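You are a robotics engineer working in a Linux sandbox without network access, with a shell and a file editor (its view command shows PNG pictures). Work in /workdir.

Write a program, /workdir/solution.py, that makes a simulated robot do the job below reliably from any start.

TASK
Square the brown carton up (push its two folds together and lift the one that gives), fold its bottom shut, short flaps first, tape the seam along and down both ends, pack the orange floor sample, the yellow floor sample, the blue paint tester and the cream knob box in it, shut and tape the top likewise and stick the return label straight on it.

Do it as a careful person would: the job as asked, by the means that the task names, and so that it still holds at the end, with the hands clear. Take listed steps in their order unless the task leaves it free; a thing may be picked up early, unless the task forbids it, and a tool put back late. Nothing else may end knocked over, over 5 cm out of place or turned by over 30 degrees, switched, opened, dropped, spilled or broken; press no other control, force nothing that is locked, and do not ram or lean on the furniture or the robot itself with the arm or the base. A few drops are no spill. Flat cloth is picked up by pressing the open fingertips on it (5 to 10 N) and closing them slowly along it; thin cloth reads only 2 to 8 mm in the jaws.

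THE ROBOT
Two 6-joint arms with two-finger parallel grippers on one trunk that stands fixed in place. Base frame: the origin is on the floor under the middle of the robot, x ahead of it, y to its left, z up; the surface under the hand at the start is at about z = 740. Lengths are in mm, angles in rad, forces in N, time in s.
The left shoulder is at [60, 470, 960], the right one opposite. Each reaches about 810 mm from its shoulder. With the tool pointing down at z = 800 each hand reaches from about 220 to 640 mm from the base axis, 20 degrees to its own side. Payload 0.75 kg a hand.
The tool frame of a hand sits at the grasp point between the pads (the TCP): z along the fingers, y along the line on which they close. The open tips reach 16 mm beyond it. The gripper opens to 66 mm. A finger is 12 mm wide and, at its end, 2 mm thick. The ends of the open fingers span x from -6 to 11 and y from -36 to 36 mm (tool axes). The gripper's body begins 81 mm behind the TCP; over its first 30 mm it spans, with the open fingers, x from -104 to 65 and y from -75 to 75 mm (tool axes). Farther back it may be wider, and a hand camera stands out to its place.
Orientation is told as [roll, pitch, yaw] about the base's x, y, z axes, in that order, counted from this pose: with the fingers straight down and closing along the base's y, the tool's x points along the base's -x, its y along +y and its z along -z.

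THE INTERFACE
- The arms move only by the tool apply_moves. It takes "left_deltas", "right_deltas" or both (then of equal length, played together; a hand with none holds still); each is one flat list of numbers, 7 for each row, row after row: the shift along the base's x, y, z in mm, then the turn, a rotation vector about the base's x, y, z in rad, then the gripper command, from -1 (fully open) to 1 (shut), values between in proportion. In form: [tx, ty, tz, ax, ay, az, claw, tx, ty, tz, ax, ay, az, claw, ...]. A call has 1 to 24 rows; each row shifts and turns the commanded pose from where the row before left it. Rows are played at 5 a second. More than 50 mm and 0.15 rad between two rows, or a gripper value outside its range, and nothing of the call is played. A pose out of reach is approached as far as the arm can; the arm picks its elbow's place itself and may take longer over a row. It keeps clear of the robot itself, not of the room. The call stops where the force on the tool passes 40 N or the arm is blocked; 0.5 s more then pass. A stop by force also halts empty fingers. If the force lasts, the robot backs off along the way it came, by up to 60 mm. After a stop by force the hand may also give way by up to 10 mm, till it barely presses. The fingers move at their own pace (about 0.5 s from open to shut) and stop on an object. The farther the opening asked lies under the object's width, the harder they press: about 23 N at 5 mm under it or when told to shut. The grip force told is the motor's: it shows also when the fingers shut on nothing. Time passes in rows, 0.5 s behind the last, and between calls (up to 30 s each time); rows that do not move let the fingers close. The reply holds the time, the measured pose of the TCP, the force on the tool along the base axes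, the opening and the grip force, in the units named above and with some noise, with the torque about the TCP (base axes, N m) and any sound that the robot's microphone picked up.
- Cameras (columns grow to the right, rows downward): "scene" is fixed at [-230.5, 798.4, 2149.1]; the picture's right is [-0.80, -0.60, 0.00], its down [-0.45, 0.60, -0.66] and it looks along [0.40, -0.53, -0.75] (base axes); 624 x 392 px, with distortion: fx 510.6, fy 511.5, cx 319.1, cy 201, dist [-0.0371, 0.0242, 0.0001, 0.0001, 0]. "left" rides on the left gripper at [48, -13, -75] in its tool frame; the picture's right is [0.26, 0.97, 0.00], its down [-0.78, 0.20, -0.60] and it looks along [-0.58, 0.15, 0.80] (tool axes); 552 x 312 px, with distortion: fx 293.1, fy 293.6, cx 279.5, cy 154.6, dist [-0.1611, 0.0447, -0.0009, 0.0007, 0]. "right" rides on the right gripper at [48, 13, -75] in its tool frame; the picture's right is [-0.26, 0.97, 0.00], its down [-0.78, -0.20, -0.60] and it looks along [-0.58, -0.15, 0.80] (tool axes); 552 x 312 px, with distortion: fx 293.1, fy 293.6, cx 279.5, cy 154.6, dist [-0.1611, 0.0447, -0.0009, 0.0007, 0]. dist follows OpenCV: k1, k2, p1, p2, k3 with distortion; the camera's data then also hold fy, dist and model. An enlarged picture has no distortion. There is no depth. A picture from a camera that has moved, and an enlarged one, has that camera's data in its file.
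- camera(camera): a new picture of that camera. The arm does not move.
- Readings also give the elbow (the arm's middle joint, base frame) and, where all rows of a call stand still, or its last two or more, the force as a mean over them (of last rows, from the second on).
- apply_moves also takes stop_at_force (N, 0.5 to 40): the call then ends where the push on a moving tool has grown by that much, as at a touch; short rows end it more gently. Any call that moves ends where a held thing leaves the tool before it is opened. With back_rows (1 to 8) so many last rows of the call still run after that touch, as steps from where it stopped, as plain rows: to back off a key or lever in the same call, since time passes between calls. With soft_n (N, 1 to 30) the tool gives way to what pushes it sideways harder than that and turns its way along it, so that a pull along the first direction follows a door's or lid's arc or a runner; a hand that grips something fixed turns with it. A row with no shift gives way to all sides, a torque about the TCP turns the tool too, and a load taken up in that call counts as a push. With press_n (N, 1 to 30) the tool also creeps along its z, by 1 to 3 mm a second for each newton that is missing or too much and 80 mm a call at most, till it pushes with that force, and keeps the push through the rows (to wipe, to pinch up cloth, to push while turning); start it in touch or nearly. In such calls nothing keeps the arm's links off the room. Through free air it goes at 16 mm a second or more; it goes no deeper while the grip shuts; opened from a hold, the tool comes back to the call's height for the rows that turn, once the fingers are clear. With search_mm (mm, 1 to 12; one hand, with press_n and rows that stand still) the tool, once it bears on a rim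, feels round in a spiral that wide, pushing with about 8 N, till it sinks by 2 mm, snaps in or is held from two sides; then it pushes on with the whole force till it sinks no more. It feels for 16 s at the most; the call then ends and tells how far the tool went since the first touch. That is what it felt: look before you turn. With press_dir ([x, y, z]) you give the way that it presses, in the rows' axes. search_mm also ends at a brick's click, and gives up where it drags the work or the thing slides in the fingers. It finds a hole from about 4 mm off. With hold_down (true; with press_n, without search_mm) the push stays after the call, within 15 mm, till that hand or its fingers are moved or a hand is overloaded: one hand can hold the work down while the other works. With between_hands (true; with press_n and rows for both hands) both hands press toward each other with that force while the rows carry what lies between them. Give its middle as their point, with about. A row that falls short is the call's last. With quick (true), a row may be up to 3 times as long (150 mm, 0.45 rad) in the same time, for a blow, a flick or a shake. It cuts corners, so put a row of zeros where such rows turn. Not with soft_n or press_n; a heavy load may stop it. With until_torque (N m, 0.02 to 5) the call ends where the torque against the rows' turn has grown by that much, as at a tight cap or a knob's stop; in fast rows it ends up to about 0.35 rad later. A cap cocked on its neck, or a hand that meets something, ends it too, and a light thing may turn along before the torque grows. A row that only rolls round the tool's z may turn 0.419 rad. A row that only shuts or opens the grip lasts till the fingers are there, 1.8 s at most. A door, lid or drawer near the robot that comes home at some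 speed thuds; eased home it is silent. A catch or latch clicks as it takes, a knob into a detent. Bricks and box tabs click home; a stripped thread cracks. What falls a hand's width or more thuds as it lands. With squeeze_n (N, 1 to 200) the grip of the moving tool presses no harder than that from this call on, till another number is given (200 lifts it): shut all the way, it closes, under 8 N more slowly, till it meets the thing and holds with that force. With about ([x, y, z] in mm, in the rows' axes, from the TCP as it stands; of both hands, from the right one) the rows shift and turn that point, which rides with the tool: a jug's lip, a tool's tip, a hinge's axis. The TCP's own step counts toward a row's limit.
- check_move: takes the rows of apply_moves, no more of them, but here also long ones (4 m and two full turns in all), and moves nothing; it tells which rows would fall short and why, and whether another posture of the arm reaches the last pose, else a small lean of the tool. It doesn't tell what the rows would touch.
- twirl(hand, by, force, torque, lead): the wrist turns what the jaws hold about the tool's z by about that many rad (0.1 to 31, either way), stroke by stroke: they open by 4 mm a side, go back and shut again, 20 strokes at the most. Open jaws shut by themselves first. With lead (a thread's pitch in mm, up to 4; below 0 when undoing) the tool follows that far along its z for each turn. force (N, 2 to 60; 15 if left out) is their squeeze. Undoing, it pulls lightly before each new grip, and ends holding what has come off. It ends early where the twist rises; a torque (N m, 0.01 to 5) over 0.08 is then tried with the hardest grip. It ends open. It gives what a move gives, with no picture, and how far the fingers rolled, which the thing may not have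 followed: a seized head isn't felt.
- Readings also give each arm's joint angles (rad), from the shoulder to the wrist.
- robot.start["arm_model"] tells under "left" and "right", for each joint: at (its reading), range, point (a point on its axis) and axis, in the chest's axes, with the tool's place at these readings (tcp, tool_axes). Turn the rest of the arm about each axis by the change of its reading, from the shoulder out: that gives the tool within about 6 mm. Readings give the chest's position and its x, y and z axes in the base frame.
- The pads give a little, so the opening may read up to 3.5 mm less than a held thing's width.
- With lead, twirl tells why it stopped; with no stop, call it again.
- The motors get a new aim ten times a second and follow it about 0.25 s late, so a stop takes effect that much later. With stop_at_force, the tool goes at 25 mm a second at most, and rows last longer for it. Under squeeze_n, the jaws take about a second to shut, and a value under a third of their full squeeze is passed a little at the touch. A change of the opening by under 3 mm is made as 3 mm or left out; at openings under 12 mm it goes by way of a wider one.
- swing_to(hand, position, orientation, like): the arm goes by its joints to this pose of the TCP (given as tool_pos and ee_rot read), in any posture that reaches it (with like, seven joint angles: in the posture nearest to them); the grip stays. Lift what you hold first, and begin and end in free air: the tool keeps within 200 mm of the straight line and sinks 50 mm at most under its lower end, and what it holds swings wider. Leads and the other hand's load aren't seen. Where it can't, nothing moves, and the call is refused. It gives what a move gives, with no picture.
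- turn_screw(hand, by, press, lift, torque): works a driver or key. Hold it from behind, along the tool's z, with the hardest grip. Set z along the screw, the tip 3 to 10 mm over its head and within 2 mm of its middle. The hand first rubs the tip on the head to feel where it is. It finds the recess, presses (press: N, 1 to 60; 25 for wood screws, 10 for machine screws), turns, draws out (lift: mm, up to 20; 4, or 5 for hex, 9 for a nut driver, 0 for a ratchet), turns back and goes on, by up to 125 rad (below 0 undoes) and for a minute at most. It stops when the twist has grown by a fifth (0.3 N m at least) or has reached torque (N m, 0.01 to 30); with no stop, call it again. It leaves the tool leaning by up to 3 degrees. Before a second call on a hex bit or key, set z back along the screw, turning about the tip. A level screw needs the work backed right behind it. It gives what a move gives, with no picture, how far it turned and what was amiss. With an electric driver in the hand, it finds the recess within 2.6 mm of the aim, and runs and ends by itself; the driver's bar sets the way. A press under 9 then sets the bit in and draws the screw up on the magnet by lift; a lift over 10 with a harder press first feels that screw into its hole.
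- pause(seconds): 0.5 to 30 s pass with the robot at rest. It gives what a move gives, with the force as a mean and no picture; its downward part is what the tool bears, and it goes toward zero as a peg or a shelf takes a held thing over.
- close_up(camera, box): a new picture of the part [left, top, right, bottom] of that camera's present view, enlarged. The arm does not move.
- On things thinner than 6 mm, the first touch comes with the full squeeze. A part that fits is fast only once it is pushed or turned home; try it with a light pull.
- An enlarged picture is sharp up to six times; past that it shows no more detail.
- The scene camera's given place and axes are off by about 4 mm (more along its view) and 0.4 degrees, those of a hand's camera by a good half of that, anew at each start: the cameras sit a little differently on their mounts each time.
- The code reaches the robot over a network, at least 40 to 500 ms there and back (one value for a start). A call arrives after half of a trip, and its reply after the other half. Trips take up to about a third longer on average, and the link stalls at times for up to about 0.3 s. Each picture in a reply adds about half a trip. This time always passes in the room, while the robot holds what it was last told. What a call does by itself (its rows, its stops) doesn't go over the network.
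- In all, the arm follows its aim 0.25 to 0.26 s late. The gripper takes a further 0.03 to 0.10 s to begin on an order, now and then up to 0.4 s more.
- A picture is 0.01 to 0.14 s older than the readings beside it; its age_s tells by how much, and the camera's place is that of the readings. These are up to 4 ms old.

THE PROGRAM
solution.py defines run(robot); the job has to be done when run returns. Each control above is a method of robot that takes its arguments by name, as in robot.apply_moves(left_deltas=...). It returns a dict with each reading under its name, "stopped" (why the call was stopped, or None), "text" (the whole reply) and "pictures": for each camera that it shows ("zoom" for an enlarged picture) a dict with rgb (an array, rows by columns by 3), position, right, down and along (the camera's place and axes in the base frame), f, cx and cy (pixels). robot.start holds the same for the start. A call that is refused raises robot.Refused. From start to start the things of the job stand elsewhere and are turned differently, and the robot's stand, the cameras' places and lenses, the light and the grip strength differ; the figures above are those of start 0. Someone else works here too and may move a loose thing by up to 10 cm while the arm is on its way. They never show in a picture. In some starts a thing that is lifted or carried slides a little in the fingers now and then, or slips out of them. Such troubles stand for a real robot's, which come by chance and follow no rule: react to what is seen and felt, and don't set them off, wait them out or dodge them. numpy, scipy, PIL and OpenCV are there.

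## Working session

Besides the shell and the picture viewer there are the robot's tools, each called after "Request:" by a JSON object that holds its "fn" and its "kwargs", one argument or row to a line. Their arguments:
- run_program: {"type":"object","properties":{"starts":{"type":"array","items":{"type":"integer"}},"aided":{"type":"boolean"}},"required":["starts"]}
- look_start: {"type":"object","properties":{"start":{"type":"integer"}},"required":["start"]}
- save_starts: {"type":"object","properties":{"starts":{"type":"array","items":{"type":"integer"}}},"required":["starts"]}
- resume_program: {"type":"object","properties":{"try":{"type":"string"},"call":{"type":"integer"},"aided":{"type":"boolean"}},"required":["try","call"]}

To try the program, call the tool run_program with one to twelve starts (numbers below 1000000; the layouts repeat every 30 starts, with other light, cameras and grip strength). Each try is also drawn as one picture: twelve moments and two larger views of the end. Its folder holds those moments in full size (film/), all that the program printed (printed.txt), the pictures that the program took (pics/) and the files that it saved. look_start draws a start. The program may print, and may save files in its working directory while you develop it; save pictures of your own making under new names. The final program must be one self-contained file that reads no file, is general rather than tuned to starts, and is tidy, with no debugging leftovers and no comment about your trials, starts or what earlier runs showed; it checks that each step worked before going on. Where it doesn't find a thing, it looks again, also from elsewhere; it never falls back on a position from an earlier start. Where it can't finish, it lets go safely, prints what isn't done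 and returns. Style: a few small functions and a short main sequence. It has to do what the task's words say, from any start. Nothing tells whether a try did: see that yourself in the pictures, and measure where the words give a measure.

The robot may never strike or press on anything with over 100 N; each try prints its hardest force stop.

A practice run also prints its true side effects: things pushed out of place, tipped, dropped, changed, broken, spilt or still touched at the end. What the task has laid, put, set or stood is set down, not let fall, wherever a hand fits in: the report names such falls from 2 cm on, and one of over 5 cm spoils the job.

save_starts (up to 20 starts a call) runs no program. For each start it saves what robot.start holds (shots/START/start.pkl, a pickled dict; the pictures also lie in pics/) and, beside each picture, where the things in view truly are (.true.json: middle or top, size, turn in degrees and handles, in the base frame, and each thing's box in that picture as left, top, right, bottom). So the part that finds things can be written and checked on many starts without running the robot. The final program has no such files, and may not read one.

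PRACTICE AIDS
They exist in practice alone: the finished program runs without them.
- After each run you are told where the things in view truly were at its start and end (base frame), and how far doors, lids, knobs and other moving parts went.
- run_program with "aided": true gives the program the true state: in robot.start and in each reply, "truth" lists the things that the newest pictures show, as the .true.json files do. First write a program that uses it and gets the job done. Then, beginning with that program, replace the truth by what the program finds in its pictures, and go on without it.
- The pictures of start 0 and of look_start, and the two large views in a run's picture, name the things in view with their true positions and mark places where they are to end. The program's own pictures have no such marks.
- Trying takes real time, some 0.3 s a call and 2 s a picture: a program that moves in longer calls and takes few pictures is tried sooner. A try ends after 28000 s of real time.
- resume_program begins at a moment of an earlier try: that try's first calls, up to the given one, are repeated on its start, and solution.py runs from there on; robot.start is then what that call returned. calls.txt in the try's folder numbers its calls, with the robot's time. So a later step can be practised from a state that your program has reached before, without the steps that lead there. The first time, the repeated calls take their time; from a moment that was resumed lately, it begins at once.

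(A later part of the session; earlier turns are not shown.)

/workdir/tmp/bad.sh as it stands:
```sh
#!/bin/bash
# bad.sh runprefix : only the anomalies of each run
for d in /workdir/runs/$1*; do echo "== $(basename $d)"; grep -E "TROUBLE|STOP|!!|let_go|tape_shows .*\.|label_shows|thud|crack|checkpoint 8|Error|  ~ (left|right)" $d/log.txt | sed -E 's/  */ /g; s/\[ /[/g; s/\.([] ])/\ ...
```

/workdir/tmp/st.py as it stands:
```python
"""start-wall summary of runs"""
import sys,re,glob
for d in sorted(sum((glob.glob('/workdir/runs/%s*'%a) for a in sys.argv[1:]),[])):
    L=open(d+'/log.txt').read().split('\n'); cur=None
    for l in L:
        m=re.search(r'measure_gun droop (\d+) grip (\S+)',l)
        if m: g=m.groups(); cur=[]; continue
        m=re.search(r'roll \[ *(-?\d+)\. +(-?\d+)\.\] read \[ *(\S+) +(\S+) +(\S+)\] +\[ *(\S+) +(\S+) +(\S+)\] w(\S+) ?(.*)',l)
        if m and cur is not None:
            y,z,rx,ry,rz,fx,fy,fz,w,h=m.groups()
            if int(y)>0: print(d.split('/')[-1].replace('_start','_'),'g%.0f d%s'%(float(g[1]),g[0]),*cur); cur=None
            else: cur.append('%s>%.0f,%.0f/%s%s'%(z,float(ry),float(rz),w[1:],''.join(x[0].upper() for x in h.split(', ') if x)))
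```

Request:
{"fn": "run_program", "kwargs": {
  "starts": [17,24,26,27,28,29,3,6,7,10],
  "aided": true
}}

```text
start 17: the program ran to its end; ended at 1448 s after 691 calls; force stops 0; side effects: none; picture: runs/102_start17/film.png
truly, at the start (base frame, mm): brown carton middle [366.0, 53.0, 742.0], turned -77.0 degrees; orange floor sample middle [329.0, 315.0, 750.0], turned -72.0 degrees; brown carton inside top [323.0, 42.0, 823.0], turned -77.0 degrees; yellow floor sample middle [472.0, 276.0, 750.0], turned -114.0 degrees; blue paint tester middle [608.0, 96.0, 760.0], turned 142.0 degrees; cream knob box middle [577.0, 232.0, 759.0], turned -31.0 degrees; return label middle [667.0, -182.0, 815.0], turned -90.0 degrees; brown carton back bottom flap middle [315.0, -124.0, 751.0], turned to 0.0 degrees (shut 90.0, open 0.0); brown carton back wall middle [403.0, -103.0, 751.0], turned to 178.0 degrees (shut 90.0, open 0.0); brown carton front bottom flap middle [277.0, 32.0, 742.0], turned to 0.0 degrees (shut 90.0, open 0.0); brown carton left bottom flap middle [274.0, 62.0, 748.0], turned to 0.0 degrees (shut 90.0, open 0.0); brown carton left top flap middle [444.0, 102.0, 748.0], turned to 0.0 degrees (shut 90.0, open 0.0); brown carton left wall middle [359.0, 82.0, 748.0], turned to 2.0 degrees (shut 90.0, open 0.0); brown carton back top flap middle [492.0, -81.0, 751.0], turned to 0.0 degrees (shut 90.0, open 0.0); brown carton front top flap middle [455.0, 74.0, 742.0], turned to 0.0 degrees (shut 90.0, open 0.0); red tape gun middle [435.0, -264.0, 769.0], turned -3.0 degrees
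truly, at the end (base frame, mm): brown carton middle [471.0, 42.0, 792.0], turned -67.0 degrees; return label middle [347.0, -9.0, 845.0], turned 32.0 degrees; red tape gun middle [428.0, -266.0, 769.0], turned -2.0 degrees; brown carton left wall middle [353.0, 111.0, 792.0], turned to 88.3 degrees (shut 90.0, open 0.0); brown carton left top flap middle [370.0, 74.0, 836.0], turned to 94.3 degrees (shut 90.0, open 0.0); brown carton right top flap middle [424.0, -58.0, 837.0], turned to 92.8 degrees (shut 90.0, open 0.0); brown carton right wall middle [440.0, -95.0, 792.0], turned to 88.3 degrees (shut 90.0, open 0.0)
truly, parts that move: brown carton back bottom flap turns from 90 (shut) to 0 (open) degrees: 0 at the start, -82.6 to 90.5 on the way, 90 at the end; brown carton back wall turns from 90 (shut) to 0 (open) degrees: 178 at the start, 45 to 178 on the way, 91.7 at the end; brown carton front bottom flap turns from 90 (shut) to 0 (open) degrees: 0 at the start, -0.1 to 90.5 on the way, 90 at the end; brown carton left bottom flap turns from 90 (shut) to 0 (open) degrees: 0 at the start, -12.5 to 167.3 on the way, 89.7 at the end; brown carton left top flap turns from 90 (shut) to 0 (open) degrees: 0 at the start, -13 to 166 on the way, 94.3 at the end; brown carton left wall turns from 90 (shut) to 0 (open) degrees: 2 at the start, 2 to 135 on the way, 88.3 at the end; brown carton back top flap turns from 90 (shut) to 0 (open) degrees: 0 at the start, -4.5 to 90.4 on the way, 90.4 at the end; brown carton front top flap turns from 90 (shut) to 0 (open) degrees: 0 at the start, -1.2 to 90.5 on the way, 90.4 at the end
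done

start 24: the program ran to its end; ended at 1408 s after 638 calls; force stops 0; side effects: none; picture: runs/102_start24/film.png
truly, at the start (base frame, mm): brown carton middle [478.0, 70.0, 742.0], turned -90.0 degrees; orange floor sample middle [376.0, 286.0, 750.0], turned -87.0 degrees; brown carton inside top [433.0, 70.0, 823.0], turned -90.0 degrees; yellow floor sample middle [514.0, 374.0, 750.0], turned -140.0 degrees; blue paint tester middle [533.0, 252.0, 760.0], turned -45.0 degrees; cream knob box middle [698.0, 217.0, 759.0], turned 130.0 degrees; return label middle [698.0, -200.0, 815.0], turned -90.0 degrees; brown carton back bottom flap middle [387.0, -90.0, 751.0], turned to 0.0 degrees (shut 90.0, open 0.0); brown carton back wall middle [478.0, -90.0, 751.0], turned to 178.0 degrees (shut 90.0, open 0.0); brown carton front bottom flap middle [387.0, 70.0, 742.0], turned to 0.0 degrees (shut 90.0, open 0.0); brown carton left bottom flap middle [391.0, 100.0, 748.0], turned to 0.0 degrees (shut 90.0, open 0.0); brown carton left wall middle [478.0, 100.0, 748.0], turned to 2.0 degrees (shut 90.0, open 0.0); brown carton back top flap middle [569.0, -90.0, 751.0], turned to 0.0 degrees (shut 90.0, open 0.0); brown carton front top flap middle [569.0, 70.0, 742.0], turned to 0.0 degrees (shut 90.0, open 0.0); brown carton left top flap middle [565.0, 100.0, 748.0], turned to 0.0 degrees (shut 90.0, open 0.0); red tape gun middle [502.0, -318.0, 769.0], turned 5.0 degrees
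truly, at the end (base frame, mm): brown carton middle [476.0, 24.0, 792.0], turned -74.0 degrees; return label middle [354.0, -4.0, 845.0], turned 18.0 degrees; red tape gun middle [509.0, -318.0, 769.0], turned 4.0 degrees; brown carton left wall middle [366.0, 111.0, 792.0], turned to 91.7 degrees (shut 90.0, open 0.0); brown carton left top flap middle [376.0, 72.0, 836.0], turned to 94.3 degrees (shut 90.0, open 0.0); brown carton right top flap middle [418.0, -64.0, 838.0], turned to 92.0 degrees (shut 90.0, open 0.0); brown carton right wall middle [428.0, -104.0, 792.0], turned to 91.7 degrees (shut 90.0, open 0.0)
truly, parts that move: brown carton back bottom flap turns from 90 (shut) to 0 (open) degrees: 0 at the start, -81.8 to 90.5 on the way, 90 at the end; brown carton back wall turns from 90 (shut) to 0 (open) degrees: 178 at the start, 45 to 178 on the way, 88.3 at the end; brown carton front bottom flap turns from 90 (shut) to 0 (open) degrees: 0 at the start, -0.1 to 90.4 on the way, 90 at the end; brown carton left bottom flap turns from 90 (shut) to 0 (open) degrees: 0 at the start, -13.6 to 167.3 on the way, 89.7 at the end; brown carton left wall turns from 90 (shut) to 0 (open) degrees: 2 at the start, 2 to 135 on the way, 91.7 at the end; brown carton back top flap turns from 90 (shut) to 0 (open) degrees: 0 at the start, -4.1 to 90.5 on the way, 90.4 at the end; brown carton front top flap turns from 90 (shut) to 0 (open) degrees: 0 at the start, -2.1 to 90.4 on the way, 90.3 at the end; brown carton left top flap turns from 90 (shut) to 0 (open) degrees: 0 at the start, -11.6 to 166.5 on the way, 94.3 at the end
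done

start 26: the program ran to its end; ended at 1349 s after 658 calls; force stops 0; side effects: none; picture: runs/102_start26/film.png
truly, at the start (base frame, mm): brown carton middle [398.0, 4.0, 742.0], turned -76.0 degrees; orange floor sample middle [325.0, 196.0, 750.0], turned -24.0 degrees; brown carton inside top [355.0, -7.0, 823.0], turned -76.0 degrees; yellow floor sample middle [510.0, 255.0, 750.0], turned -129.0 degrees; blue paint tester middle [353.0, 337.0, 760.0], turned -11.0 degrees; cream knob box middle [664.0, 241.0, 759.0], turned -152.0 degrees; return label middle [676.0, -276.0, 815.0], turned -86.0 degrees; brown carton left bottom flap middle [306.0, 13.0, 748.0], turned to 0.0 degrees (shut 90.0, open 0.0); brown carton front bottom flap middle [309.0, -18.0, 742.0], turned to 0.0 degrees (shut 90.0, open 0.0); brown carton left wall middle [391.0, 33.0, 748.0], turned to 2.0 degrees (shut 90.0, open 0.0); brown carton back bottom flap middle [347.0, -173.0, 751.0], turned to 0.0 degrees (shut 90.0, open 0.0); brown carton back wall middle [436.0, -151.0, 751.0], turned to 178.0 degrees (shut 90.0, open 0.0); brown carton left top flap middle [476.0, 54.0, 748.0], turned to 0.0 degrees (shut 90.0, open 0.0); brown carton front top flap middle [487.0, 26.0, 742.0], turned to 0.0 degrees (shut 90.0, open 0.0); brown carton back top flap middle [525.0, -130.0, 751.0], turned to 0.0 degrees (shut 90.0, open 0.0); red tape gun middle [453.0, -332.0, 769.0], turned 20.0 degrees
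truly, at the end (base frame, mm): brown carton middle [468.0, 16.0, 792.0], turned -74.0 degrees; return label middle [351.0, -13.0, 845.0], turned 17.0 degrees; red tape gun middle [450.0, -334.0, 769.0], turned 27.0 degrees; brown carton left wall middle [359.0, 102.0, 792.0], turned to 90.2 degrees (shut 90.0, open 0.0); brown carton left top flap middle [370.0, 63.0, 836.0], turned to 93.8 degrees (shut 90.0, open 0.0); brown carton right top flap middle [409.0, -74.0, 837.0], turned to 92.9 degrees (shut 90.0, open 0.0); brown carton right wall middle [420.0, -113.0, 792.0], turned to 90.2 degrees (shut 90.0, open 0.0)
truly, parts that move: brown carton left bottom flap turns from 90 (shut) to 0 (open) degrees: 0 at the start, -12.4 to 167 on the way, 89.7 at the end; brown carton front bottom flap turns from 90 (shut) to 0 (open) degrees: 0 at the start, -0.1 to 90.6 on the way, 90 at the end; brown carton left wall turns from 90 (shut) to 0 (open) degrees: 2 at the start, 2 to 135 on the way, 90.2 at the end; brown carton back bottom flap turns from 90 (shut) to 0 (open) degrees: 0 at the start, -85.2 to 90.6 on the way, 90 at the end; brown carton back wall turns from 90 (shut) to 0 (open) degrees: 178 at the start, 45 to 178 on the way, 89.8 at the end; brown carton left top flap turns from 90 (shut) to 0 (open) degrees: 0 at the start, -12.3 to 166.5 on the way, 93.8 at the end; brown carton front top flap turns from 90 (shut) to 0 (open) degrees: 0 at the start, -1.2 to 90.5 on the way, 90.4 at the end; brown carton back top flap turns from 90 (shut) to 0 (open) degrees: 0 at the start, -1.4 to 90.5 on the way, 90.5 at the end
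done

start 27: the program ran to its end; ended at 356 s after 145 calls; force stops 0; side effects: none; picture: runs/102_start27/film.png
truly, at the start (base frame, mm): brown carton middle [391.0, 2.0, 742.0], turned -1.0 degrees; orange floor sample middle [325.0, 256.0, 750.0], turned -179.0 degrees; brown carton inside top [390.0, -43.0, 823.0], turned -1.0 degrees; yellow floor sample middle [623.0, 254.0, 750.0], turned 110.0 degrees; blue paint tester middle [450.0, 260.0, 760.0], turned 142.0 degrees; cream knob box middle [539.0, 231.0, 759.0], turned -93.0 degrees; return label middle [541.0, -214.0, 815.0], turned -88.0 degrees; brown carton left bottom flap middle [359.0, -85.0, 748.0], turned to 0.0 degrees (shut 90.0, open 0.0); brown carton left top flap middle [363.0, 90.0, 748.0], turned to 0.0 degrees (shut 90.0, open 0.0); brown carton front bottom flap middle [390.0, -89.0, 742.0], turned to 0.0 degrees (shut 90.0, open 0.0); brown carton front top flap middle [393.0, 93.0, 742.0], turned to 0.0 degrees (shut 90.0, open 0.0); brown carton left wall middle [361.0, 3.0, 748.0], turned to 2.0 degrees (shut 90.0, open 0.0); brown carton back bottom flap middle [549.0, -93.0, 751.0], turned to 0.0 degrees (shut 90.0, open 0.0); label feeder middle [567.0, -213.0, 777.0], turned -88.0 degrees; brown carton back top flap middle [553.0, 90.0, 751.0], turned to 0.0 degrees (shut 90.0, open 0.0); brown carton back wall middle [551.0, -1.0, 751.0], turned to 178.0 degrees (shut 90.0, open 0.0)
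truly, at the end (base frame, mm): brown carton middle [464.0, 120.0, 742.0], turned -34.0 degrees; orange floor sample middle [515.0, 368.0, 750.0], turned 180.0 degrees; brown carton inside top [439.0, 83.0, 824.0], turned -34.0 degrees; yellow floor sample middle [371.0, 367.0, 750.0], turned 179.0 degrees; blue paint tester middle [485.0, 296.0, 760.0], turned 168.0 degrees; cream knob box middle [611.0, 349.0, 759.0], turned -90.0 degrees; return label middle [532.0, -227.0, 815.0], turned -78.0 degrees; red tape gun middle [531.0, -375.0, 769.0], turned 7.0 degrees; brown carton left top flap middle [488.0, 210.0, 749.0], turned to 0.0 degrees (shut 90.0, open 0.0); brown carton left wall middle [439.0, 137.0, 748.0], turned to 2.0 degrees (shut 90.0, open 0.0); label feeder middle [557.0, -222.0, 777.0], turned -78.0 degrees; brown carton front top flap middle [515.0, 196.0, 742.0], turned to 0.0 degrees (shut 90.0, open 0.0)
truly, parts that move: brown carton left bottom flap turns from 90 (shut) to 0 (open) degrees: 0 at the start, 0 to 0.2 on the way, 0.2 at the end; brown carton left top flap turns from 90 (shut) to 0 (open) degrees: 0 at the start, 0 to 0 on the way, 0 at the end; brown carton front bottom flap turns from 90 (shut) to 0 (open) degrees: 0 at the start, 0 to 0.1 on the way, 0.1 at the end; brown carton front top flap turns from 90 (shut) to 0 (open) degrees: 0 at the start, 0 to 0.1 on the way, 0 at the end; brown carton left wall turns from 90 (shut) to 0 (open) degrees: 2 at the start, 2 to 2 on the way, 2 at the end; brown carton back bottom flap turns from 90 (shut) to 0 (open) degrees: 0 at the start, 0 to 0.4 on the way, 0.4 at the end; brown carton back top flap turns from 90 (shut) to 0 (open) degrees: 0 at the start, -0.4 to 0 on the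 way, -0.4 at the end; brown carton back wall turns from 90 (shut) to 0 (open) degrees: 178 at the start, 178 to 178 on the way, 178 at the end
STOP in square the carton the carton is not as expected

start 28: the program ran to its end; ended at 1902 s after 727 calls; force stops 0; side effects: none; picture: runs/102_start28/film.png
truly, at the start (base frame, mm): brown carton middle [428.0, 20.0, 742.0], turned -90.0 degrees; orange floor sample middle [308.0, 272.0, 750.0], turned -69.0 degrees; brown carton inside top [383.0, 20.0, 823.0], turned -90.0 degrees; yellow floor sample middle [416.0, 225.0, 750.0], turned -92.0 degrees; blue paint tester middle [604.0, 163.0, 760.0], turned -48.0 degrees; cream knob box middle [634.0, 255.0, 759.0], turned 144.0 degrees; return label middle [648.0, -250.0, 815.0], turned -90.0 degrees; brown carton back bottom flap middle [337.0, -140.0, 751.0], turned to 0.0 degrees (shut 90.0, open 0.0); brown carton left bottom flap middle [341.0, 50.0, 748.0], turned to 0.0 degrees (shut 90.0, open 0.0); brown carton back wall middle [428.0, -140.0, 751.0], turned to 178.0 degrees (shut 90.0, open 0.0); brown carton left wall middle [428.0, 50.0, 748.0], turned to 2.0 degrees (shut 90.0, open 0.0); brown carton front bottom flap middle [337.0, 20.0, 742.0], turned to 0.0 degrees (shut 90.0, open 0.0); brown carton left top flap middle [515.0, 50.0, 748.0], turned to 0.0 degrees (shut 90.0, open 0.0); brown carton back top flap middle [519.0, -140.0, 751.0], turned to 0.0 degrees (shut 90.0, open 0.0); brown carton front top flap middle [519.0, 20.0, 742.0], turned to 0.0 degrees (shut 90.0, open 0.0); red tape gun middle [452.0, -368.0, 769.0], turned 5.0 degrees
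truly, at the end (base frame, mm): brown carton middle [434.0, -36.0, 854.0], turned -139.0 degrees; blue paint tester middle [370.0, -91.0, 770.0], turned -139.0 degrees; cream knob box middle [347.0, -143.0, 778.0], turned 136.0 degrees; return label middle [648.0, -250.0, 815.0], turned -90.0 degrees; brown carton right wall middle [370.0, -90.0, 965.0], turned to 88.8 degrees (shut 90.0, open 0.0); brown carton back wall middle [309.0, -142.0, 853.0], turned to 91.2 degrees (shut 90.0, open 0.0); red tape gun middle [449.0, -360.0, 769.0], turned 1.0 degrees; brown carton right top flap middle [340.0, -55.0, 925.0], turned to 91.6 degrees (shut 90.0, open 0.0); brown carton front bottom flap middle [436.0, -100.0, 853.0], turned to 90.3 degrees (shut 90.0, open 0.0); brown carton back top flap middle [285.0, -64.0, 854.0], turned to 52.9 degrees (shut 90.0, open 0.0)
truly, parts that move: brown carton back bottom flap turns from 90 (shut) to 0 (open) degrees: 0 at the start, -82 to 90.4 on the way, 89.2 at the end; brown carton left bottom flap turns from 90 (shut) to 0 (open) degrees: 0 at the start, -12.1 to 167.2 on the way, 90 at the end; brown carton back wall turns from 90 (shut) to 0 (open) degrees: 178 at the start, 45 to 178 on the way, 91.2 at the end; brown carton left wall turns from 90 (shut) to 0 (open) degrees: 2 at the start, 2 to 135 on the way, 88.8 at the end; brown carton front bottom flap turns from 90 (shut) to 0 (open) degrees: 0 at the start, -0.4 to 90.4 on the way, 90.3 at the end; brown carton left top flap turns from 90 (shut) to 0 (open) degrees: 0 at the start, -12.4 to 166.3 on the way, 93.4 at the end; brown carton back top flap turns from 90 (shut) to 0 (open) degrees: 0 at the start, -4 to 90.7 on the way, 52.9 at the end; brown carton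 front top flap turns from 90 (shut) to 0 (open) degrees: 0 at the start, -1 to 90.4 on the way, 52.6 at the end
STOP in shut and tape the top the carton is not as expected

start 29: the program ran to its end; ended at 1489 s after 739 calls; force stops 0; side effects: none; picture: runs/102_start29/film.png
truly, at the start (base frame, mm): brown carton middle [412.0, 15.0, 742.0], turned -88.0 degrees; orange floor sample middle [372.0, 204.0, 750.0], turned -169.0 degrees; brown carton inside top [368.0, 13.0, 823.0], turned -88.0 degrees; yellow floor sample middle [479.0, 315.0, 750.0], turned 40.0 degrees; blue paint tester middle [630.0, 311.0, 760.0], turned 60.0 degrees; cream knob box middle [644.0, 219.0, 759.0], turned -44.0 degrees; return label middle [728.0, -267.0, 815.0], turned -89.0 degrees; brown carton back bottom flap middle [326.0, -148.0, 751.0], turned to 0.0 degrees (shut 90.0, open 0.0); brown carton front bottom flap middle [321.0, 12.0, 742.0], turned to 0.0 degrees (shut 90.0, open 0.0); brown carton left bottom flap middle [324.0, 42.0, 748.0], turned to 0.0 degrees (shut 90.0, open 0.0); brown carton back wall middle [417.0, -145.0, 751.0], turned to 178.0 degrees (shut 90.0, open 0.0); brown carton left wall middle [411.0, 45.0, 748.0], turned to 2.0 degrees (shut 90.0, open 0.0); brown carton back top flap middle [509.0, -142.0, 751.0], turned to 0.0 degrees (shut 90.0, open 0.0); brown carton left top flap middle [499.0, 48.0, 748.0], turned to 0.0 degrees (shut 90.0, open 0.0); brown carton front top flap middle [503.0, 18.0, 742.0], turned to 0.0 degrees (shut 90.0, open 0.0)
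truly, at the end (base frame, mm): brown carton middle [487.0, 30.0, 792.0], turned -73.0 degrees; return label middle [369.0, -1.0, 845.0], turned 16.0 degrees; red tape gun middle [521.0, -366.0, 769.0], turned 1.0 degrees; brown carton left wall middle [374.0, 114.0, 792.0], turned to 91.3 degrees (shut 90.0, open 0.0); brown carton left top flap middle [386.0, 75.0, 836.0], turned to 94.3 degrees (shut 90.0, open 0.0); brown carton right top flap middle [430.0, -60.0, 836.0], turned to 94.3 degrees (shut 90.0, open 0.0); brown carton right wall middle [441.0, -99.0, 792.0], turned to 91.3 degrees (shut 90.0, open 0.0)
truly, parts that move: brown carton back bottom flap turns from 90 (shut) to 0 (open) degrees: 0 at the start, -78 to 90.6 on the way, 90 at the end; brown carton front bottom flap turns from 90 (shut) to 0 (open) degrees: 0 at the start, -0.1 to 90.5 on the way, 90 at the end; brown carton left bottom flap turns from 90 (shut) to 0 (open) degrees: 0 at the start, -13.4 to 167.5 on the way, 89.7 at the end; brown carton back wall turns from 90 (shut) to 0 (open) degrees: 178 at the start, 45 to 178 on the way, 88.7 at the end; brown carton left wall turns from 90 (shut) to 0 (open) degrees: 2 at the start, 2 to 135 on the way, 91.3 at the end; brown carton back top flap turns from 90 (shut) to 0 (open) degrees: 0 at the start, -3.9 to 90.5 on the way, 90.4 at the end; brown carton left top flap turns from 90 (shut) to 0 (open) degrees: 0 at the start, -12.6 to 167 on the way, 94.3 at the end; brown carton front top flap turns from 90 (shut) to 0 (open) degrees: 0 at the start, -1 to 90.5 on the way, 90.4 at the end
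done

start 3: the program ran to its end; ended at 1672 s after 705 calls; force stops 0; side effects: none; picture: runs/102_start3/film.png
truly, at the start (base frame, mm): brown carton middle [469.0, -87.0, 742.0], turned -67.0 degrees; orange floor sample middle [403.0, 109.0, 750.0], turned -27.0 degrees; brown carton inside top [428.0, -104.0, 823.0], turned -67.0 degrees; yellow floor sample middle [548.0, 209.0, 750.0], turned -1.0 degrees; blue paint tester middle [675.0, -162.0, 760.0], turned 14.0 degrees; cream knob box middle [613.0, 107.0, 759.0], turned -115.0 degrees; return label middle [725.0, -348.0, 815.0], turned -83.0 degrees; brown carton back bottom flap middle [447.0, -270.0, 751.0], turned to 0.0 degrees (shut 90.0, open 0.0); brown carton front bottom flap middle [385.0, -122.0, 742.0], turned to 0.0 degrees (shut 90.0, open 0.0); brown carton left bottom flap middle [377.0, -93.0, 748.0], turned to 0.0 degrees (shut 90.0, open 0.0); brown carton back wall middle [531.0, -234.0, 751.0], turned to 178.0 degrees (shut 90.0, open 0.0); brown carton left wall middle [457.0, -59.0, 748.0], turned to 2.0 degrees (shut 90.0, open 0.0); brown carton left top flap middle [538.0, -25.0, 748.0], turned to 0.0 degrees (shut 90.0, open 0.0); brown carton back top flap middle [616.0, -198.0, 751.0], turned to 0.0 degrees (shut 90.0, open 0.0); brown carton front top flap middle [553.0, -51.0, 742.0], turned to 0.0 degrees (shut 90.0, open 0.0); red tape gun middle [503.0, -452.0, 769.0], turned 28.0 degrees
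truly, at the end (base frame, mm): brown carton middle [478.0, 31.0, 792.0], turned -73.0 degrees; return label middle [355.0, -1.0, 845.0], turned 22.0 degrees; red tape gun middle [497.0, -462.0, 769.0], turned 26.0 degrees; brown carton left wall middle [367.0, 116.0, 792.0], turned to 91.3 degrees (shut 90.0, open 0.0); brown carton left top flap middle [378.0, 77.0, 836.0], turned to 93.8 degrees (shut 90.0, open 0.0); brown carton right top flap middle [421.0, -59.0, 835.0], turned to 95.7 degrees (shut 90.0, open 0.0); brown carton right wall middle [432.0, -98.0, 792.0], turned to 91.3 degrees (shut 90.0, open 0.0)
truly, parts that move: brown carton back bottom flap turns from 90 (shut) to 0 (open) degrees: 0 at the start, -80.7 to 90.6 on the way, 90 at the end; brown carton front bottom flap turns from 90 (shut) to 0 (open) degrees: 0 at the start, -0.1 to 90.5 on the way, 90 at the end; brown carton left bottom flap turns from 90 (shut) to 0 (open) degrees: 0 at the start, -13.3 to 167.1 on the way, 89.7 at the end; brown carton back wall turns from 90 (shut) to 0 (open) degrees: 178 at the start, 45 to 178 on the way, 88.7 at the end; brown carton left wall turns from 90 (shut) to 0 (open) degrees: 2 at the start, 2 to 135 on the way, 91.3 at the end; brown carton left top flap turns from 90 (shut) to 0 (open) degrees: 0 at the start, -12.3 to 165.2 on the way, 93.8 at the end; brown carton back top flap turns from 90 (shut) to 0 (open) degrees: 0 at the start, -5.1 to 90.5 on the way, 90.4 at the end; brown carton front top flap turns from 90 (shut) to 0 (open) degrees: 0 at the start, -0.9 to 90.5 on the way, 90.4 at the end
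done

start 6: the program ran to its end; ended at 1504 s after 728 calls; force stops 0; side effects: none; picture: runs/102_start6/film.png
truly, at the start (base frame, mm): brown carton middle [445.0, -122.0, 742.0], turned -93.0 degrees; orange floor sample middle [324.0, 214.0, 750.0], turned -110.0 degrees; brown carton inside top [401.0, -120.0, 823.0], turned -93.0 degrees; yellow floor sample middle [434.0, 134.0, 750.0], turned -94.0 degrees; blue paint tester middle [529.0, 230.0, 760.0], turned 75.0 degrees; cream knob box middle [634.0, -151.0, 759.0], turned 39.0 degrees; return label middle [695.0, -368.0, 815.0], turned -97.0 degrees; brown carton left bottom flap middle [359.0, -87.0, 748.0], turned to 0.0 degrees (shut 90.0, open 0.0); brown carton left wall middle [447.0, -92.0, 748.0], turned to 2.0 degrees (shut 90.0, open 0.0); brown carton front bottom flap middle [354.0, -117.0, 742.0], turned to 0.0 degrees (shut 90.0, open 0.0); brown carton left top flap middle [534.0, -96.0, 748.0], turned to 0.0 degrees (shut 90.0, open 0.0); brown carton front top flap middle [536.0, -127.0, 742.0], turned to 0.0 degrees (shut 90.0, open 0.0); red tape gun middle [471.0, -503.0, 769.0], turned 19.0 degrees
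truly, at the end (base frame, mm): brown carton middle [474.0, 27.0, 792.0], turned -75.0 degrees; return label middle [354.0, -2.0, 845.0], turned 15.0 degrees; red tape gun middle [461.0, -513.0, 769.0], turned 17.0 degrees; brown carton left wall middle [365.0, 114.0, 792.0], turned to 90.7 degrees (shut 90.0, open 0.0); brown carton left top flap middle [376.0, 75.0, 838.0], turned to 92.2 degrees (shut 90.0, open 0.0); brown carton right top flap middle [414.0, -62.0, 836.0], turned to 94.1 degrees (shut 90.0, open 0.0); brown carton right wall middle [424.0, -102.0, 792.0], turned to 90.7 degrees (shut 90.0, open 0.0)
truly, parts that move: brown carton left bottom flap turns from 90 (shut) to 0 (open) degrees: 0 at the start, -13.8 to 167 on the way, 89.7 at the end; brown carton left wall turns from 90 (shut) to 0 (open) degrees: 2 at the start, 2 to 135 on the way, 90.7 at the end; brown carton front bottom flap turns from 90 (shut) to 0 (open) degrees: 0 at the start, -0.1 to 90.5 on the way, 90 at the end; brown carton left top flap turns from 90 (shut) to 0 (open) degrees: 0 at the start, -13.3 to 163.3 on the way, 92.2 at the end; brown carton front top flap turns from 90 (shut) to 0 (open) degrees: 0 at the start, -0.6 to 90.5 on the way, 90.4 at the end; brown carton right bottom flap turns from 90 (shut) to 0 (open) degrees: -0 at the start, -8.8 to 166.9 on the way, 89.7 at the end; brown carton back bottom flap turns from 90 (shut) to 0 (open) degrees: 0 at the start, -78.1 to 90.6 on the way, 90 at the end; brown carton right wall turns from 90 (shut) to 0 (open) degrees: 2 at the start, 2 to 135 on the way, 90.7 at the end
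done

start 7: the program ran to its end; ended at 1585 s after 720 calls; force stops 0; side effects: none; picture: runs/102_start7/film.png
truly, at the start (base frame, mm): brown carton middle [422.0, 41.0, 742.0], turned -103.0 degrees; orange floor sample middle [401.0, 266.0, 750.0], turned 153.0 degrees; brown carton inside top [378.0, 51.0, 823.0], turned -103.0 degrees; yellow floor sample middle [620.0, 181.0, 750.0], turned 36.0 degrees; cream knob box middle [611.0, -181.0, 759.0], turned -8.0 degrees; return label middle [697.0, -331.0, 815.0], turned -89.0 degrees; brown carton left bottom flap middle [343.0, 90.0, 748.0], turned to 0.0 degrees (shut 90.0, open 0.0); brown carton left wall middle [428.0, 70.0, 748.0], turned to 2.0 degrees (shut 90.0, open 0.0); brown carton front bottom flap middle [333.0, 62.0, 742.0], turned to 0.0 degrees (shut 90.0, open 0.0); brown carton left top flap middle [514.0, 50.0, 748.0], turned to 0.0 degrees (shut 90.0, open 0.0); brown carton front top flap middle [510.0, 20.0, 742.0], turned to 0.0 degrees (shut 90.0, open 0.0); red tape gun middle [436.0, -469.0, 769.0], turned 1.0 degrees; brown carton back bottom flap middle [296.0, -94.0, 751.0], turned to 0.0 degrees (shut 90.0, open 0.0); brown carton back wall middle [385.0, -115.0, 751.0], turned to 178.0 degrees (shut 90.0, open 0.0); brown carton back top flap middle [474.0, -136.0, 751.0], turned to 0.0 degrees (shut 90.0, open 0.0)
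truly, at the end (base frame, mm): brown carton middle [475.0, 32.0, 792.0], turned -73.0 degrees; return label middle [357.0, 3.0, 845.0], turned 18.0 degrees; red tape gun middle [427.0, -471.0, 769.0], turned 7.0 degrees; brown carton left wall middle [363.0, 116.0, 792.0], turned to 91.4 degrees (shut 90.0, open 0.0); brown carton left top flap middle [374.0, 77.0, 837.0], turned to 93.2 degrees (shut 90.0, open 0.0); brown carton right top flap middle [419.0, -59.0, 837.0], turned to 93.7 degrees (shut 90.0, open 0.0); brown carton right wall middle [430.0, -98.0, 792.0], turned to 91.4 degrees (shut 90.0, open 0.0)
truly, parts that move: brown carton left bottom flap turns from 90 (shut) to 0 (open) degrees: 0 at the start, -13.7 to 167.5 on the way, 89.7 at the end; brown carton left wall turns from 90 (shut) to 0 (open) degrees: 2 at the start, 2 to 135 on the way, 91.4 at the end; brown carton front bottom flap turns from 90 (shut) to 0 (open) degrees: 0 at the start, -0.1 to 90.5 on the way, 90 at the end; brown carton left top flap turns from 90 (shut) to 0 (open) degrees: 0 at the start, -13.2 to 165.4 on the way, 93.2 at the end; brown carton front top flap turns from 90 (shut) to 0 (open) degrees: 0 at the start, -1.1 to 90.5 on the way, 90.3 at the end; brown carton back bottom flap turns from 90 (shut) to 0 (open) degrees: 0 at the start, -83.4 to 90.5 on the way, 90 at the end; brown carton back wall turns from 90 (shut) to 0 (open) degrees: 178 at the start, 45 to 178 on the way, 88.6 at the end; brown carton back top flap turns from 90 (shut) to 0 (open) degrees: 0 at the start, -5.1 to 90.4 on the way, 90.4 at the end
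done

start 10: the program ran to its end; ended at 1466 s after 664 calls; force stops 0; side effects: none; picture: runs/102_start10/film.png
truly, at the start (base frame, mm): brown carton middle [417.0, -7.0, 742.0], turned -89.0 degrees; orange floor sample middle [363.0, 224.0, 750.0], turned 74.0 degrees; brown carton inside top [372.0, -8.0, 823.0], turned -89.0 degrees; yellow floor sample middle [515.0, 245.0, 750.0], turned 118.0 degrees; blue paint tester middle [682.0, -153.0, 760.0], turned 103.0 degrees; cream knob box middle [650.0, 290.0, 759.0], turned -74.0 degrees; return label middle [710.0, -297.0, 815.0], turned -85.0 degrees; brown carton left wall middle [416.0, 23.0, 748.0], turned to 2.0 degrees (shut 90.0, open 0.0); brown carton left bottom flap middle [329.0, 21.0, 748.0], turned to 0.0 degrees (shut 90.0, open 0.0); brown carton left top flap middle [504.0, 24.0, 748.0], turned to 0.0 degrees (shut 90.0, open 0.0); brown carton front bottom flap middle [326.0, -9.0, 742.0], turned to 0.0 degrees (shut 90.0, open 0.0); brown carton front top flap middle [508.0, -6.0, 742.0], turned to 0.0 degrees (shut 90.0, open 0.0); brown carton back wall middle [419.0, -167.0, 751.0], turned to 178.0 degrees (shut 90.0, open 0.0); brown carton back bottom flap middle [328.0, -169.0, 751.0], turned to 0.0 degrees (shut 90.0, open 0.0); red tape gun middle [508.0, -455.0, 769.0], turned 0.0 degrees
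truly, at the end (base frame, mm): brown carton middle [482.0, 23.0, 792.0], turned -74.0 degrees; return label middle [367.0, -2.0, 845.0], turned 18.0 degrees; red tape gun middle [498.0, -447.0, 769.0], turned 9.0 degrees; brown carton left wall middle [372.0, 110.0, 792.0], turned to 91.6 degrees (shut 90.0, open 0.0); brown carton left top flap middle [382.0, 71.0, 837.0], turned to 92.4 degrees (shut 90.0, open 0.0); brown carton right top flap middle [424.0, -65.0, 837.0], turned to 92.6 degrees (shut 90.0, open 0.0); brown carton right wall middle [434.0, -105.0, 792.0], turned to 91.6 degrees (shut 90.0, open 0.0)
truly, parts that move: brown carton left wall turns from 90 (shut) to 0 (open) degrees: 2 at the start, 2 to 135 on the way, 91.6 at the end; brown carton left bottom flap turns from 90 (shut) to 0 (open) degrees: 0 at the start, -13.8 to 167.1 on the way, 89.7 at the end; brown carton left top flap turns from 90 (shut) to 0 (open) degrees: 0 at the start, -12.9 to 164.1 on the way, 92.4 at the end; brown carton front bottom flap turns from 90 (shut) to 0 (open) degrees: 0 at the start, -0.1 to 90.5 on the way, 90 at the end; brown carton front top flap turns from 90 (shut) to 0 (open) degrees: 0 at the start, -1.7 to 90.4 on the way, 90.3 at the end; brown carton back wall turns from 90 (shut) to 0 (open) degrees: 178 at the start, 45 to 178 on the way, 88.4 at the end; brown carton back bottom flap turns from 90 (shut) to 0 (open) degrees: 0 at the start, -80.8 to 90.5 on the way, 90 at the end; brown carton right wall turns from 90 (shut) to 0 (open) degrees: 2 at the start, 2 to 135 on the way, 91.6 at the end
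done
```

```bash
cd /workdir; N=16 tmp/bad.sh 102 | grep -v "short by [3-6]"; python3 tmp/st.py 102 | sort -k2,2 | cut -c1-150
```

```text
== 102_start10
480/1053 == checkpoint 8 after pack it o[54 7 17]/0/0 y[2 4 17]/-1/0 k[-53 4 26]/0/0 p[13 5 48]/-78/0
657/1447 label_shows True fit 0.86 [-35 5 91] 
== 102_start17
333/704 ~ right hand OOR: row 17 (row 17: the arm is stretched; short by 14.0 mm and 0.0 rad) [draw_off:1617]
499/1041 == checkpoint 8 after pack it o[53 -2 17]/0/0 y[1 -1 17]/-1/0 k[-53 1 25]/-3/3 p[16 5 48]/-40/0
684/1430 label_shows True fit 0.96 [-49 4 100] 
== 102_start24
450/1003 == checkpoint 8 after pack it o[53 3 17]/0/0 y[3 4 17]/-1/0 k[-53 7 26]/0/0 p[14 4 48]/-47/0
631/1389 label_shows True fit 0.91 [-42 4 91] 
== 102_start26
468/967 == checkpoint 8 after pack it o[53 3 17]/0/0 y[4 3 17]/0/0 k[-51 3 26]/-3/0 p[15 -3 48]/-11/0
652/1334 label_shows True fit 0.90 [-38 3 92] 
== 102_start27
137/336 STOP in square the carton Trouble(the carton is not as expected) 
145/356 let_go
== 102_start28
476/1221 == checkpoint 8 after pack it o[55 -5 17]/0/0 y[4 -1 17]/-2/0 k[-52 -2 26]/-1/0 p[15 -10 48]/-47/0
530/1362 !! stopped in row 4 (right hand): the held thing left the tool [pick_up:1286]
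530/1362 pick_up TROUBLE a move was stopped (stopped in row 4 (right hand): the held thing left the tool; the commanded pose is now the measured one)
540/1388 let_go
562/1462 tape_shows ............#...
574/1500 !! stopped in row 7 (right hand): the arm was blocked [fold_long_flaps:1186]
574/1500 fold_long_flaps TROUBLE a move was stopped (stopped in row 7 (right hand): the arm was blocked; the commanded pose is now the measured one)
584/1525 let_go
597/1556 tape_shows ................
697/1803 let_go
718/1865 STOP in shut and tape the top Trouble(the carton is not as expected) 
727/1902 let_go
== 102_start29
441/921 pick_up TROUBLE the knob box is not in the fingers
441/921 stow TROUBLE the knob box is not in the fingers
449/933 let_go
521/1054 == checkpoint 8 after pack it o[55 4 17]/0/0 y[3 5 17]/0/0 k[-51 3 26]/1/0 p[11 -1 48]/60/0
732/1471 label_shows True fit 0.89 [-38 1 88] 
== 102_start3
515/1230 == checkpoint 8 after pack it o[55 -2 17]/0/0 y[4 2 17]/-1/0 k[-52 4 26]/-2/0 p[12 2 48]/12/0
699/1654 label_shows True fit 0.92 [-44 4 96] 
== 102_start6
529/1086 == checkpoint 8 after pack it o[54 2 17]/0/0 y[4 1 17]/0/0 k[-52 4 25]/-2/3 p[16 3 48]/74/0
721/1485 label_shows True fit 0.80 [-40 1 90] 
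== 102_start7
102/253 ~ right hand OOR: row 4 (row 4: the arm is stretched; short by 7.0 mm and 0.052 rad) [travel:717]
529/1169 == checkpoint 8 after pack it o[55 2 17]/0/0 y[4 2 17]/-1/0 k[-54 7 25]/-2/3 p[15 4 48]/-54/0
714/1569 label_shows True fit 0.90 [-39 4 91] 
102_24 g21 d32 -23>-129,-29/1.9R -5>-124,-14/3.0 17>-121,7/3.8R 28>-124,28/1.9 28>-95,28/1.8 19>-102,23/2.1R
102_24 g21 d37 -23>-126,-29/1.9R -5>-120,-14/3.4 21>-119,12/3.4R 28>-123,27/1.9 29>-95,27/1.8 19>-103,18/1.9R
102_28 g22 d35 -23>-128,-28/1.9R -6>-124,-15/2.5 10>-123,2/2.5R 28>-122,29/2.1 28>-94,28/1.9 18>-101,19/1.9R
102_26 g24 d40 -23>-126,-29/1.8R -4>-121,-13/2.8 17>-122,7/2.8R 28>-123,26/1.8 30>-96,28/1.8 19>-102,16/1.8R
102_26 g25 d41 -23>-128,-24/1.8R -4>-125,-10/2.1 6>-125,1/2.1R 28>-122,30/1.8 28>-94,29/1.8 18>-101,18/1.8R
102_3 g32 d31 -23>-128,-30/1.7R -6>-127,-18/1.7 7>-127,-5/1.7R 28>-122,25/1.7 31>-93,27/1.7 19>-101,20/1.7R
102_3 g32 d38 -23>-126,-29/1.7R -6>-124,-18/1.7 7>-124,-2/1.7R 28>-120,26/1.7 30>-93,27/1.7 19>-99,17/1.7R
102_6 g32 d41 -23>-127,-29/1.8R -6>-126,-15/1.8R 4>-125,-4/1.8 28>-122,26/1.8R 30>-96,26/1.8 19>-101,14/1.8
102_7 g32 d39 -23>-126,-28/1.6R -6>-124,-15/1.9 7>-124,-2/1.9R 28>-121,25/1.9R 31>-95,30/1.6 18>-102,15/1.6
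102_7 g32 d39 -23>-127,-28/1.6R -6>-127,-16/1.6 5>-127,-5/1.6R 28>-124,26/1.6R 30>-96,29/1.6 19>-102,18/1.6
102_10 g33 d37 -23>-127,-28/1.6R -6>-125,-17/1.9 10>-125,-0/1.9R 28>-123,27/1.9 29>-95,27/1.6 19>-101,19/1.6R
102_10 g33 d38 -23>-129,-29/1.6R -6>-127,-18/1.9 10>-127,-0/1.9R 28>-124,27/1.9 29>-96,27/1.6 19>-101,20/1.6R
102_17 g33 d32 -23>-124,-34/1.6R -6>-121,-20/2.0R 12>-121,-1/2.0R 28>-123,17/2.0 39>-99,32/1.6 19>-105,14/1.6R
102_17 g33 d41 -23>-130,-31/1.6R -6>-129,-15/2.0R 9>-128,2/2.0R 28>-123,25/2.0 31>-94,30/1.6 19>-101,19/1.6R
102_29 g33 d31 -23>-128,-30/1.7R -6>-126,-21/1.7 8>-126,-5/1.7R 28>-122,28/1.7R 28>-93,27/1.7 19>-100,16/1.7
102_29 g33 d39 -23>-129,-30/1.7R -6>-127,-18/1.7 7>-127,-5/1.7R 28>-121,26/1.7R 30>-94,30/1.7 18>-100,20/1.7
102_6 g33 d38 -23>-128,-30/1.8R -6>-127,-16/1.8 5>-127,-5/1.8R 28>-121,24/1.8R 32>-94,29/1.8 19>-100,16/1.8
```

```bash
cd /workdir; ls; wc -l src/*.py; cat src/9_main.py
```

```text
__pycache__
build.py
core.py
dev.py
fake.py
fake2.py
geo.py
harness.py
lib.py
pics
prog.py
runs
shots
sight.py
solution.py
src
src_bak14
start0
steps.py
tmp
  134 src/1_poses.py
  156 src/2_solids.py
  217 src/3_sight.py
  247 src/4_arms.py
  181 src/5_survey.py
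  278 src/6_carton.py
  207 src/7_goods.py
  259 src/8_tape.py
  173 src/9_main.py
 1852 total


# ---------------------------------------------------------------- the job

FLAPS = NEAR, RIGHT_FLAP, FAR, LEFT_FLAP
FLAT_PLACES = (462, -20, 0), (456, -20, -1), (460, -8, 0), (458, 4, 0), (455, -10, -4)
TAPING_STANDS = np.array([(386, -82, 47), (386, -66, 50), (390, -52, 53)])
FIRST_STAND, LYING, PACKING_STAND, LABELLING_STAND = (395, -50, 0), (467, -40, 0), (385, 40, 0), (400, 10, 15)


def let_go(cell):
    """Sets down what the hands hold, opens them and takes them out of the way."""
    for arm in cell.arms:
        arm.load = arm.load if holds(arm) else None
        with suppress(Trouble):
            if arm.load is cell.gun:
                put_gun_back(cell)
            elif arm.load:
                set_down(cell, arm, arm.load.values)
        with suppress(Trouble):
            if arm.load:
                cell.go(arm, shift(z=TABLE - arm.goal[2, 3]) @ arm.goal, step=5, stop_at_force=12)
            arm.load, pinching = None, arm.opening == 0 and arm.width() > 1
            cell.go(arm, arm.pose(), push=[0, 0, 0], step=8, free=False)
            cell.grip({arm: min(arm.width() + 20, OPEN)}, squeeze_n=200)
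            if arm.clearance([arm.joints()], cell.obstacles(arm)) < 40:
                cell.go(arm, shift(z=10 if pinching else 50) @ arm.goal @ shift(z=-50 * pinching), step=12)
        arm.contact = TIP
    with suppress(Trouble):
        rest(cell)


def until(cell, done, step, *variants):
    """Tries a step in one variant after the other until a check says that it is done."""
    problem = "it did not take"
    for variant in variants:
        try:
            step(cell, *variant)
        except Trouble as trouble:
            problem = trouble
            let_go(cell)
        if done():
            return
    raise Trouble(f"{step.__name__.replace('_', ' ')}: {problem}")


def seen(cell, joints=None):
    """The carton's values as fresh pictures show them."""
    if not watch_carton(cell, cell.arms, joints or {}):
        raise Trouble("the carton is not as expected")
    return cell.carton.values


def clear_bench(cell):
    """Brings the goods out of the carton's way and into the left hand's reach, the easiest first."""
    failures = {thing: 0 for thing in cell.goods if thing in cell.things}
    for _ in range(20):
        stages = {thing: difficulty(cell, thing) for thing in failures}
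        cell.reserved = np.array([*WORK_AREA, *[corridor(cell, thing) for thing in stages if stages[thing] == 2]])
        waiting = [thing for thing in stages if not is_ready(cell, thing)]
        if not waiting:
            return
        thing = min(waiting, key=lambda thing: (failures[thing], stages[thing], -thing.values[1]))
        try:
            bring_on(cell, thing, stages[thing])
        except Trouble:
            failures[thing] += 1
            let_go(cell)
            search(cell, thing, cell.arms)
            rest(cell)
    raise Trouble("the goods could not be laid ready")


def roomiest(cell, places, size, enough):
    """The first of some places where the carton has enough room beside the other things, or else the best."""
    others = cell.solids([cell.carton])
    return max(places, key=lambda place: min(apart(np.array([on_table(*place) @ upright(0, 0, *size, 0, 120)]), others), enough))


def square_up(cell):
    place = roomiest(cell, FLAT_PLACES, (262, 380), 6)
    seen(cell)
    until(cell, lambda: (abs(seen(cell)[:3] - place) < [10, 12, 4]).all(), slide, *[[place]] * 4)
    until(cell, lambda: seen(cell, {FAR: (-70, 0)})[FAR] < -22, raise_flap, [2.5], [0.5], [4.5], [2.5], [-1])
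    until(cell, lambda: 82 < seen(cell, {WALL: (0, 110), FAR: (-70, 10)})[WALL] < 102, lift_wall, [], [])


def stand(cell, place):
    def stands():
        seen(cell, {WALL: (80, 100), **{k: (-45 * (k == FAR) - 15, 20) for k in FLAPS}})
        return cell.carton.pitch

    until(cell, stands, stand_up, [place], [place])


def shut_short_flaps(cell):
    short = [RIGHT_FLAP, LEFT_FLAP]
    until(cell, lambda: seen(cell, {k: (40, 115) for k in short})[short].min() > 83, fold_short_flaps, [], [], [])


def shut_and_tape(cell):
    if cell.carton.values[[NEAR, FAR]].min() < 78:
        fold_long_flaps(cell, roomiest(cell, TAPING_STANDS - [0, 0, 6 * cell.carton.sealed], (166, 226), 20))
    else:
        cell.carton.values[[NEAR, FAR]] = 90
        cell.travel(cell.left, holding_pose(rim_frame(cell.carton), 90, 30))
        press_shut(cell)
    watch_carton(cell, [cell.right], {}, 15, 6)
    take_gun(cell)
    try:
        run_tape(cell, start_tape(cell))
        end_tape(cell)
    finally:
        draw_off(cell)
    put_gun_back(cell)


def is_taped(cell):
    shows = tape_shows(cell) if watch_carton(cell, cell.arms, {}) else np.zeros(1, bool)
    if shows[2:-2].sum() < 6:
        seen(cell, {NEAR: (-60, 90), FAR: (-60, 90)})
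    return shows.all()


def seal(cell):
    until(cell, lambda: is_taped(cell), shut_and_tape, *[[]] * 5)


def turn_over(cell):
    lay_down(cell, LYING)
    seen(cell)
    stand(cell, PACKING_STAND)


def pack_one(cell, thing, lost):
    if lost:
        search(cell, thing, cell.arms)
        rest(cell)
        clear_bench(cell)
    cell.travel(cell.right, rest_pose(cell.right))
    stow(cell, thing)


def pack(cell):
    for thing in cell.goods:
        until(cell, lambda: thing not in cell.things, pack_one, [thing, False], *[[thing, True]] * 4)
        seen(cell)


def label(cell):
    slide(cell, LABELLING_STAND)
    seen(cell)
    cell.travel(cell.left, rest_pose(cell.left))
    until(cell, lambda: label_shows(cell), stick_label, [])


STEPS = [("find the things", lambda cell: survey(cell)), ("lay the goods ready", clear_bench), ("square the carton", square_up),
         ("stand it up", lambda cell: stand(cell, FIRST_STAND)), ("fold the short bottom flaps", shut_short_flaps),
         ("shut and tape the bottom", seal),
         ("turn it over", turn_over), ("pack it", pack), ("fold the short top flaps", shut_short_flaps),
         ("shut and tape the top", seal),
         ("label it", label), ("clear the hands", rest)]


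def run(robot):
    cell = Cell(robot)
    for number, (_, step) in enumerate(STEPS):
        try:
            step(cell)
        except (Trouble, robot.Refused) as trouble:
            print(f"Stopped, since {trouble}. Not done:", ", ".join(name for name, _ in STEPS[number:]))
            let_go(cell)
            return
```

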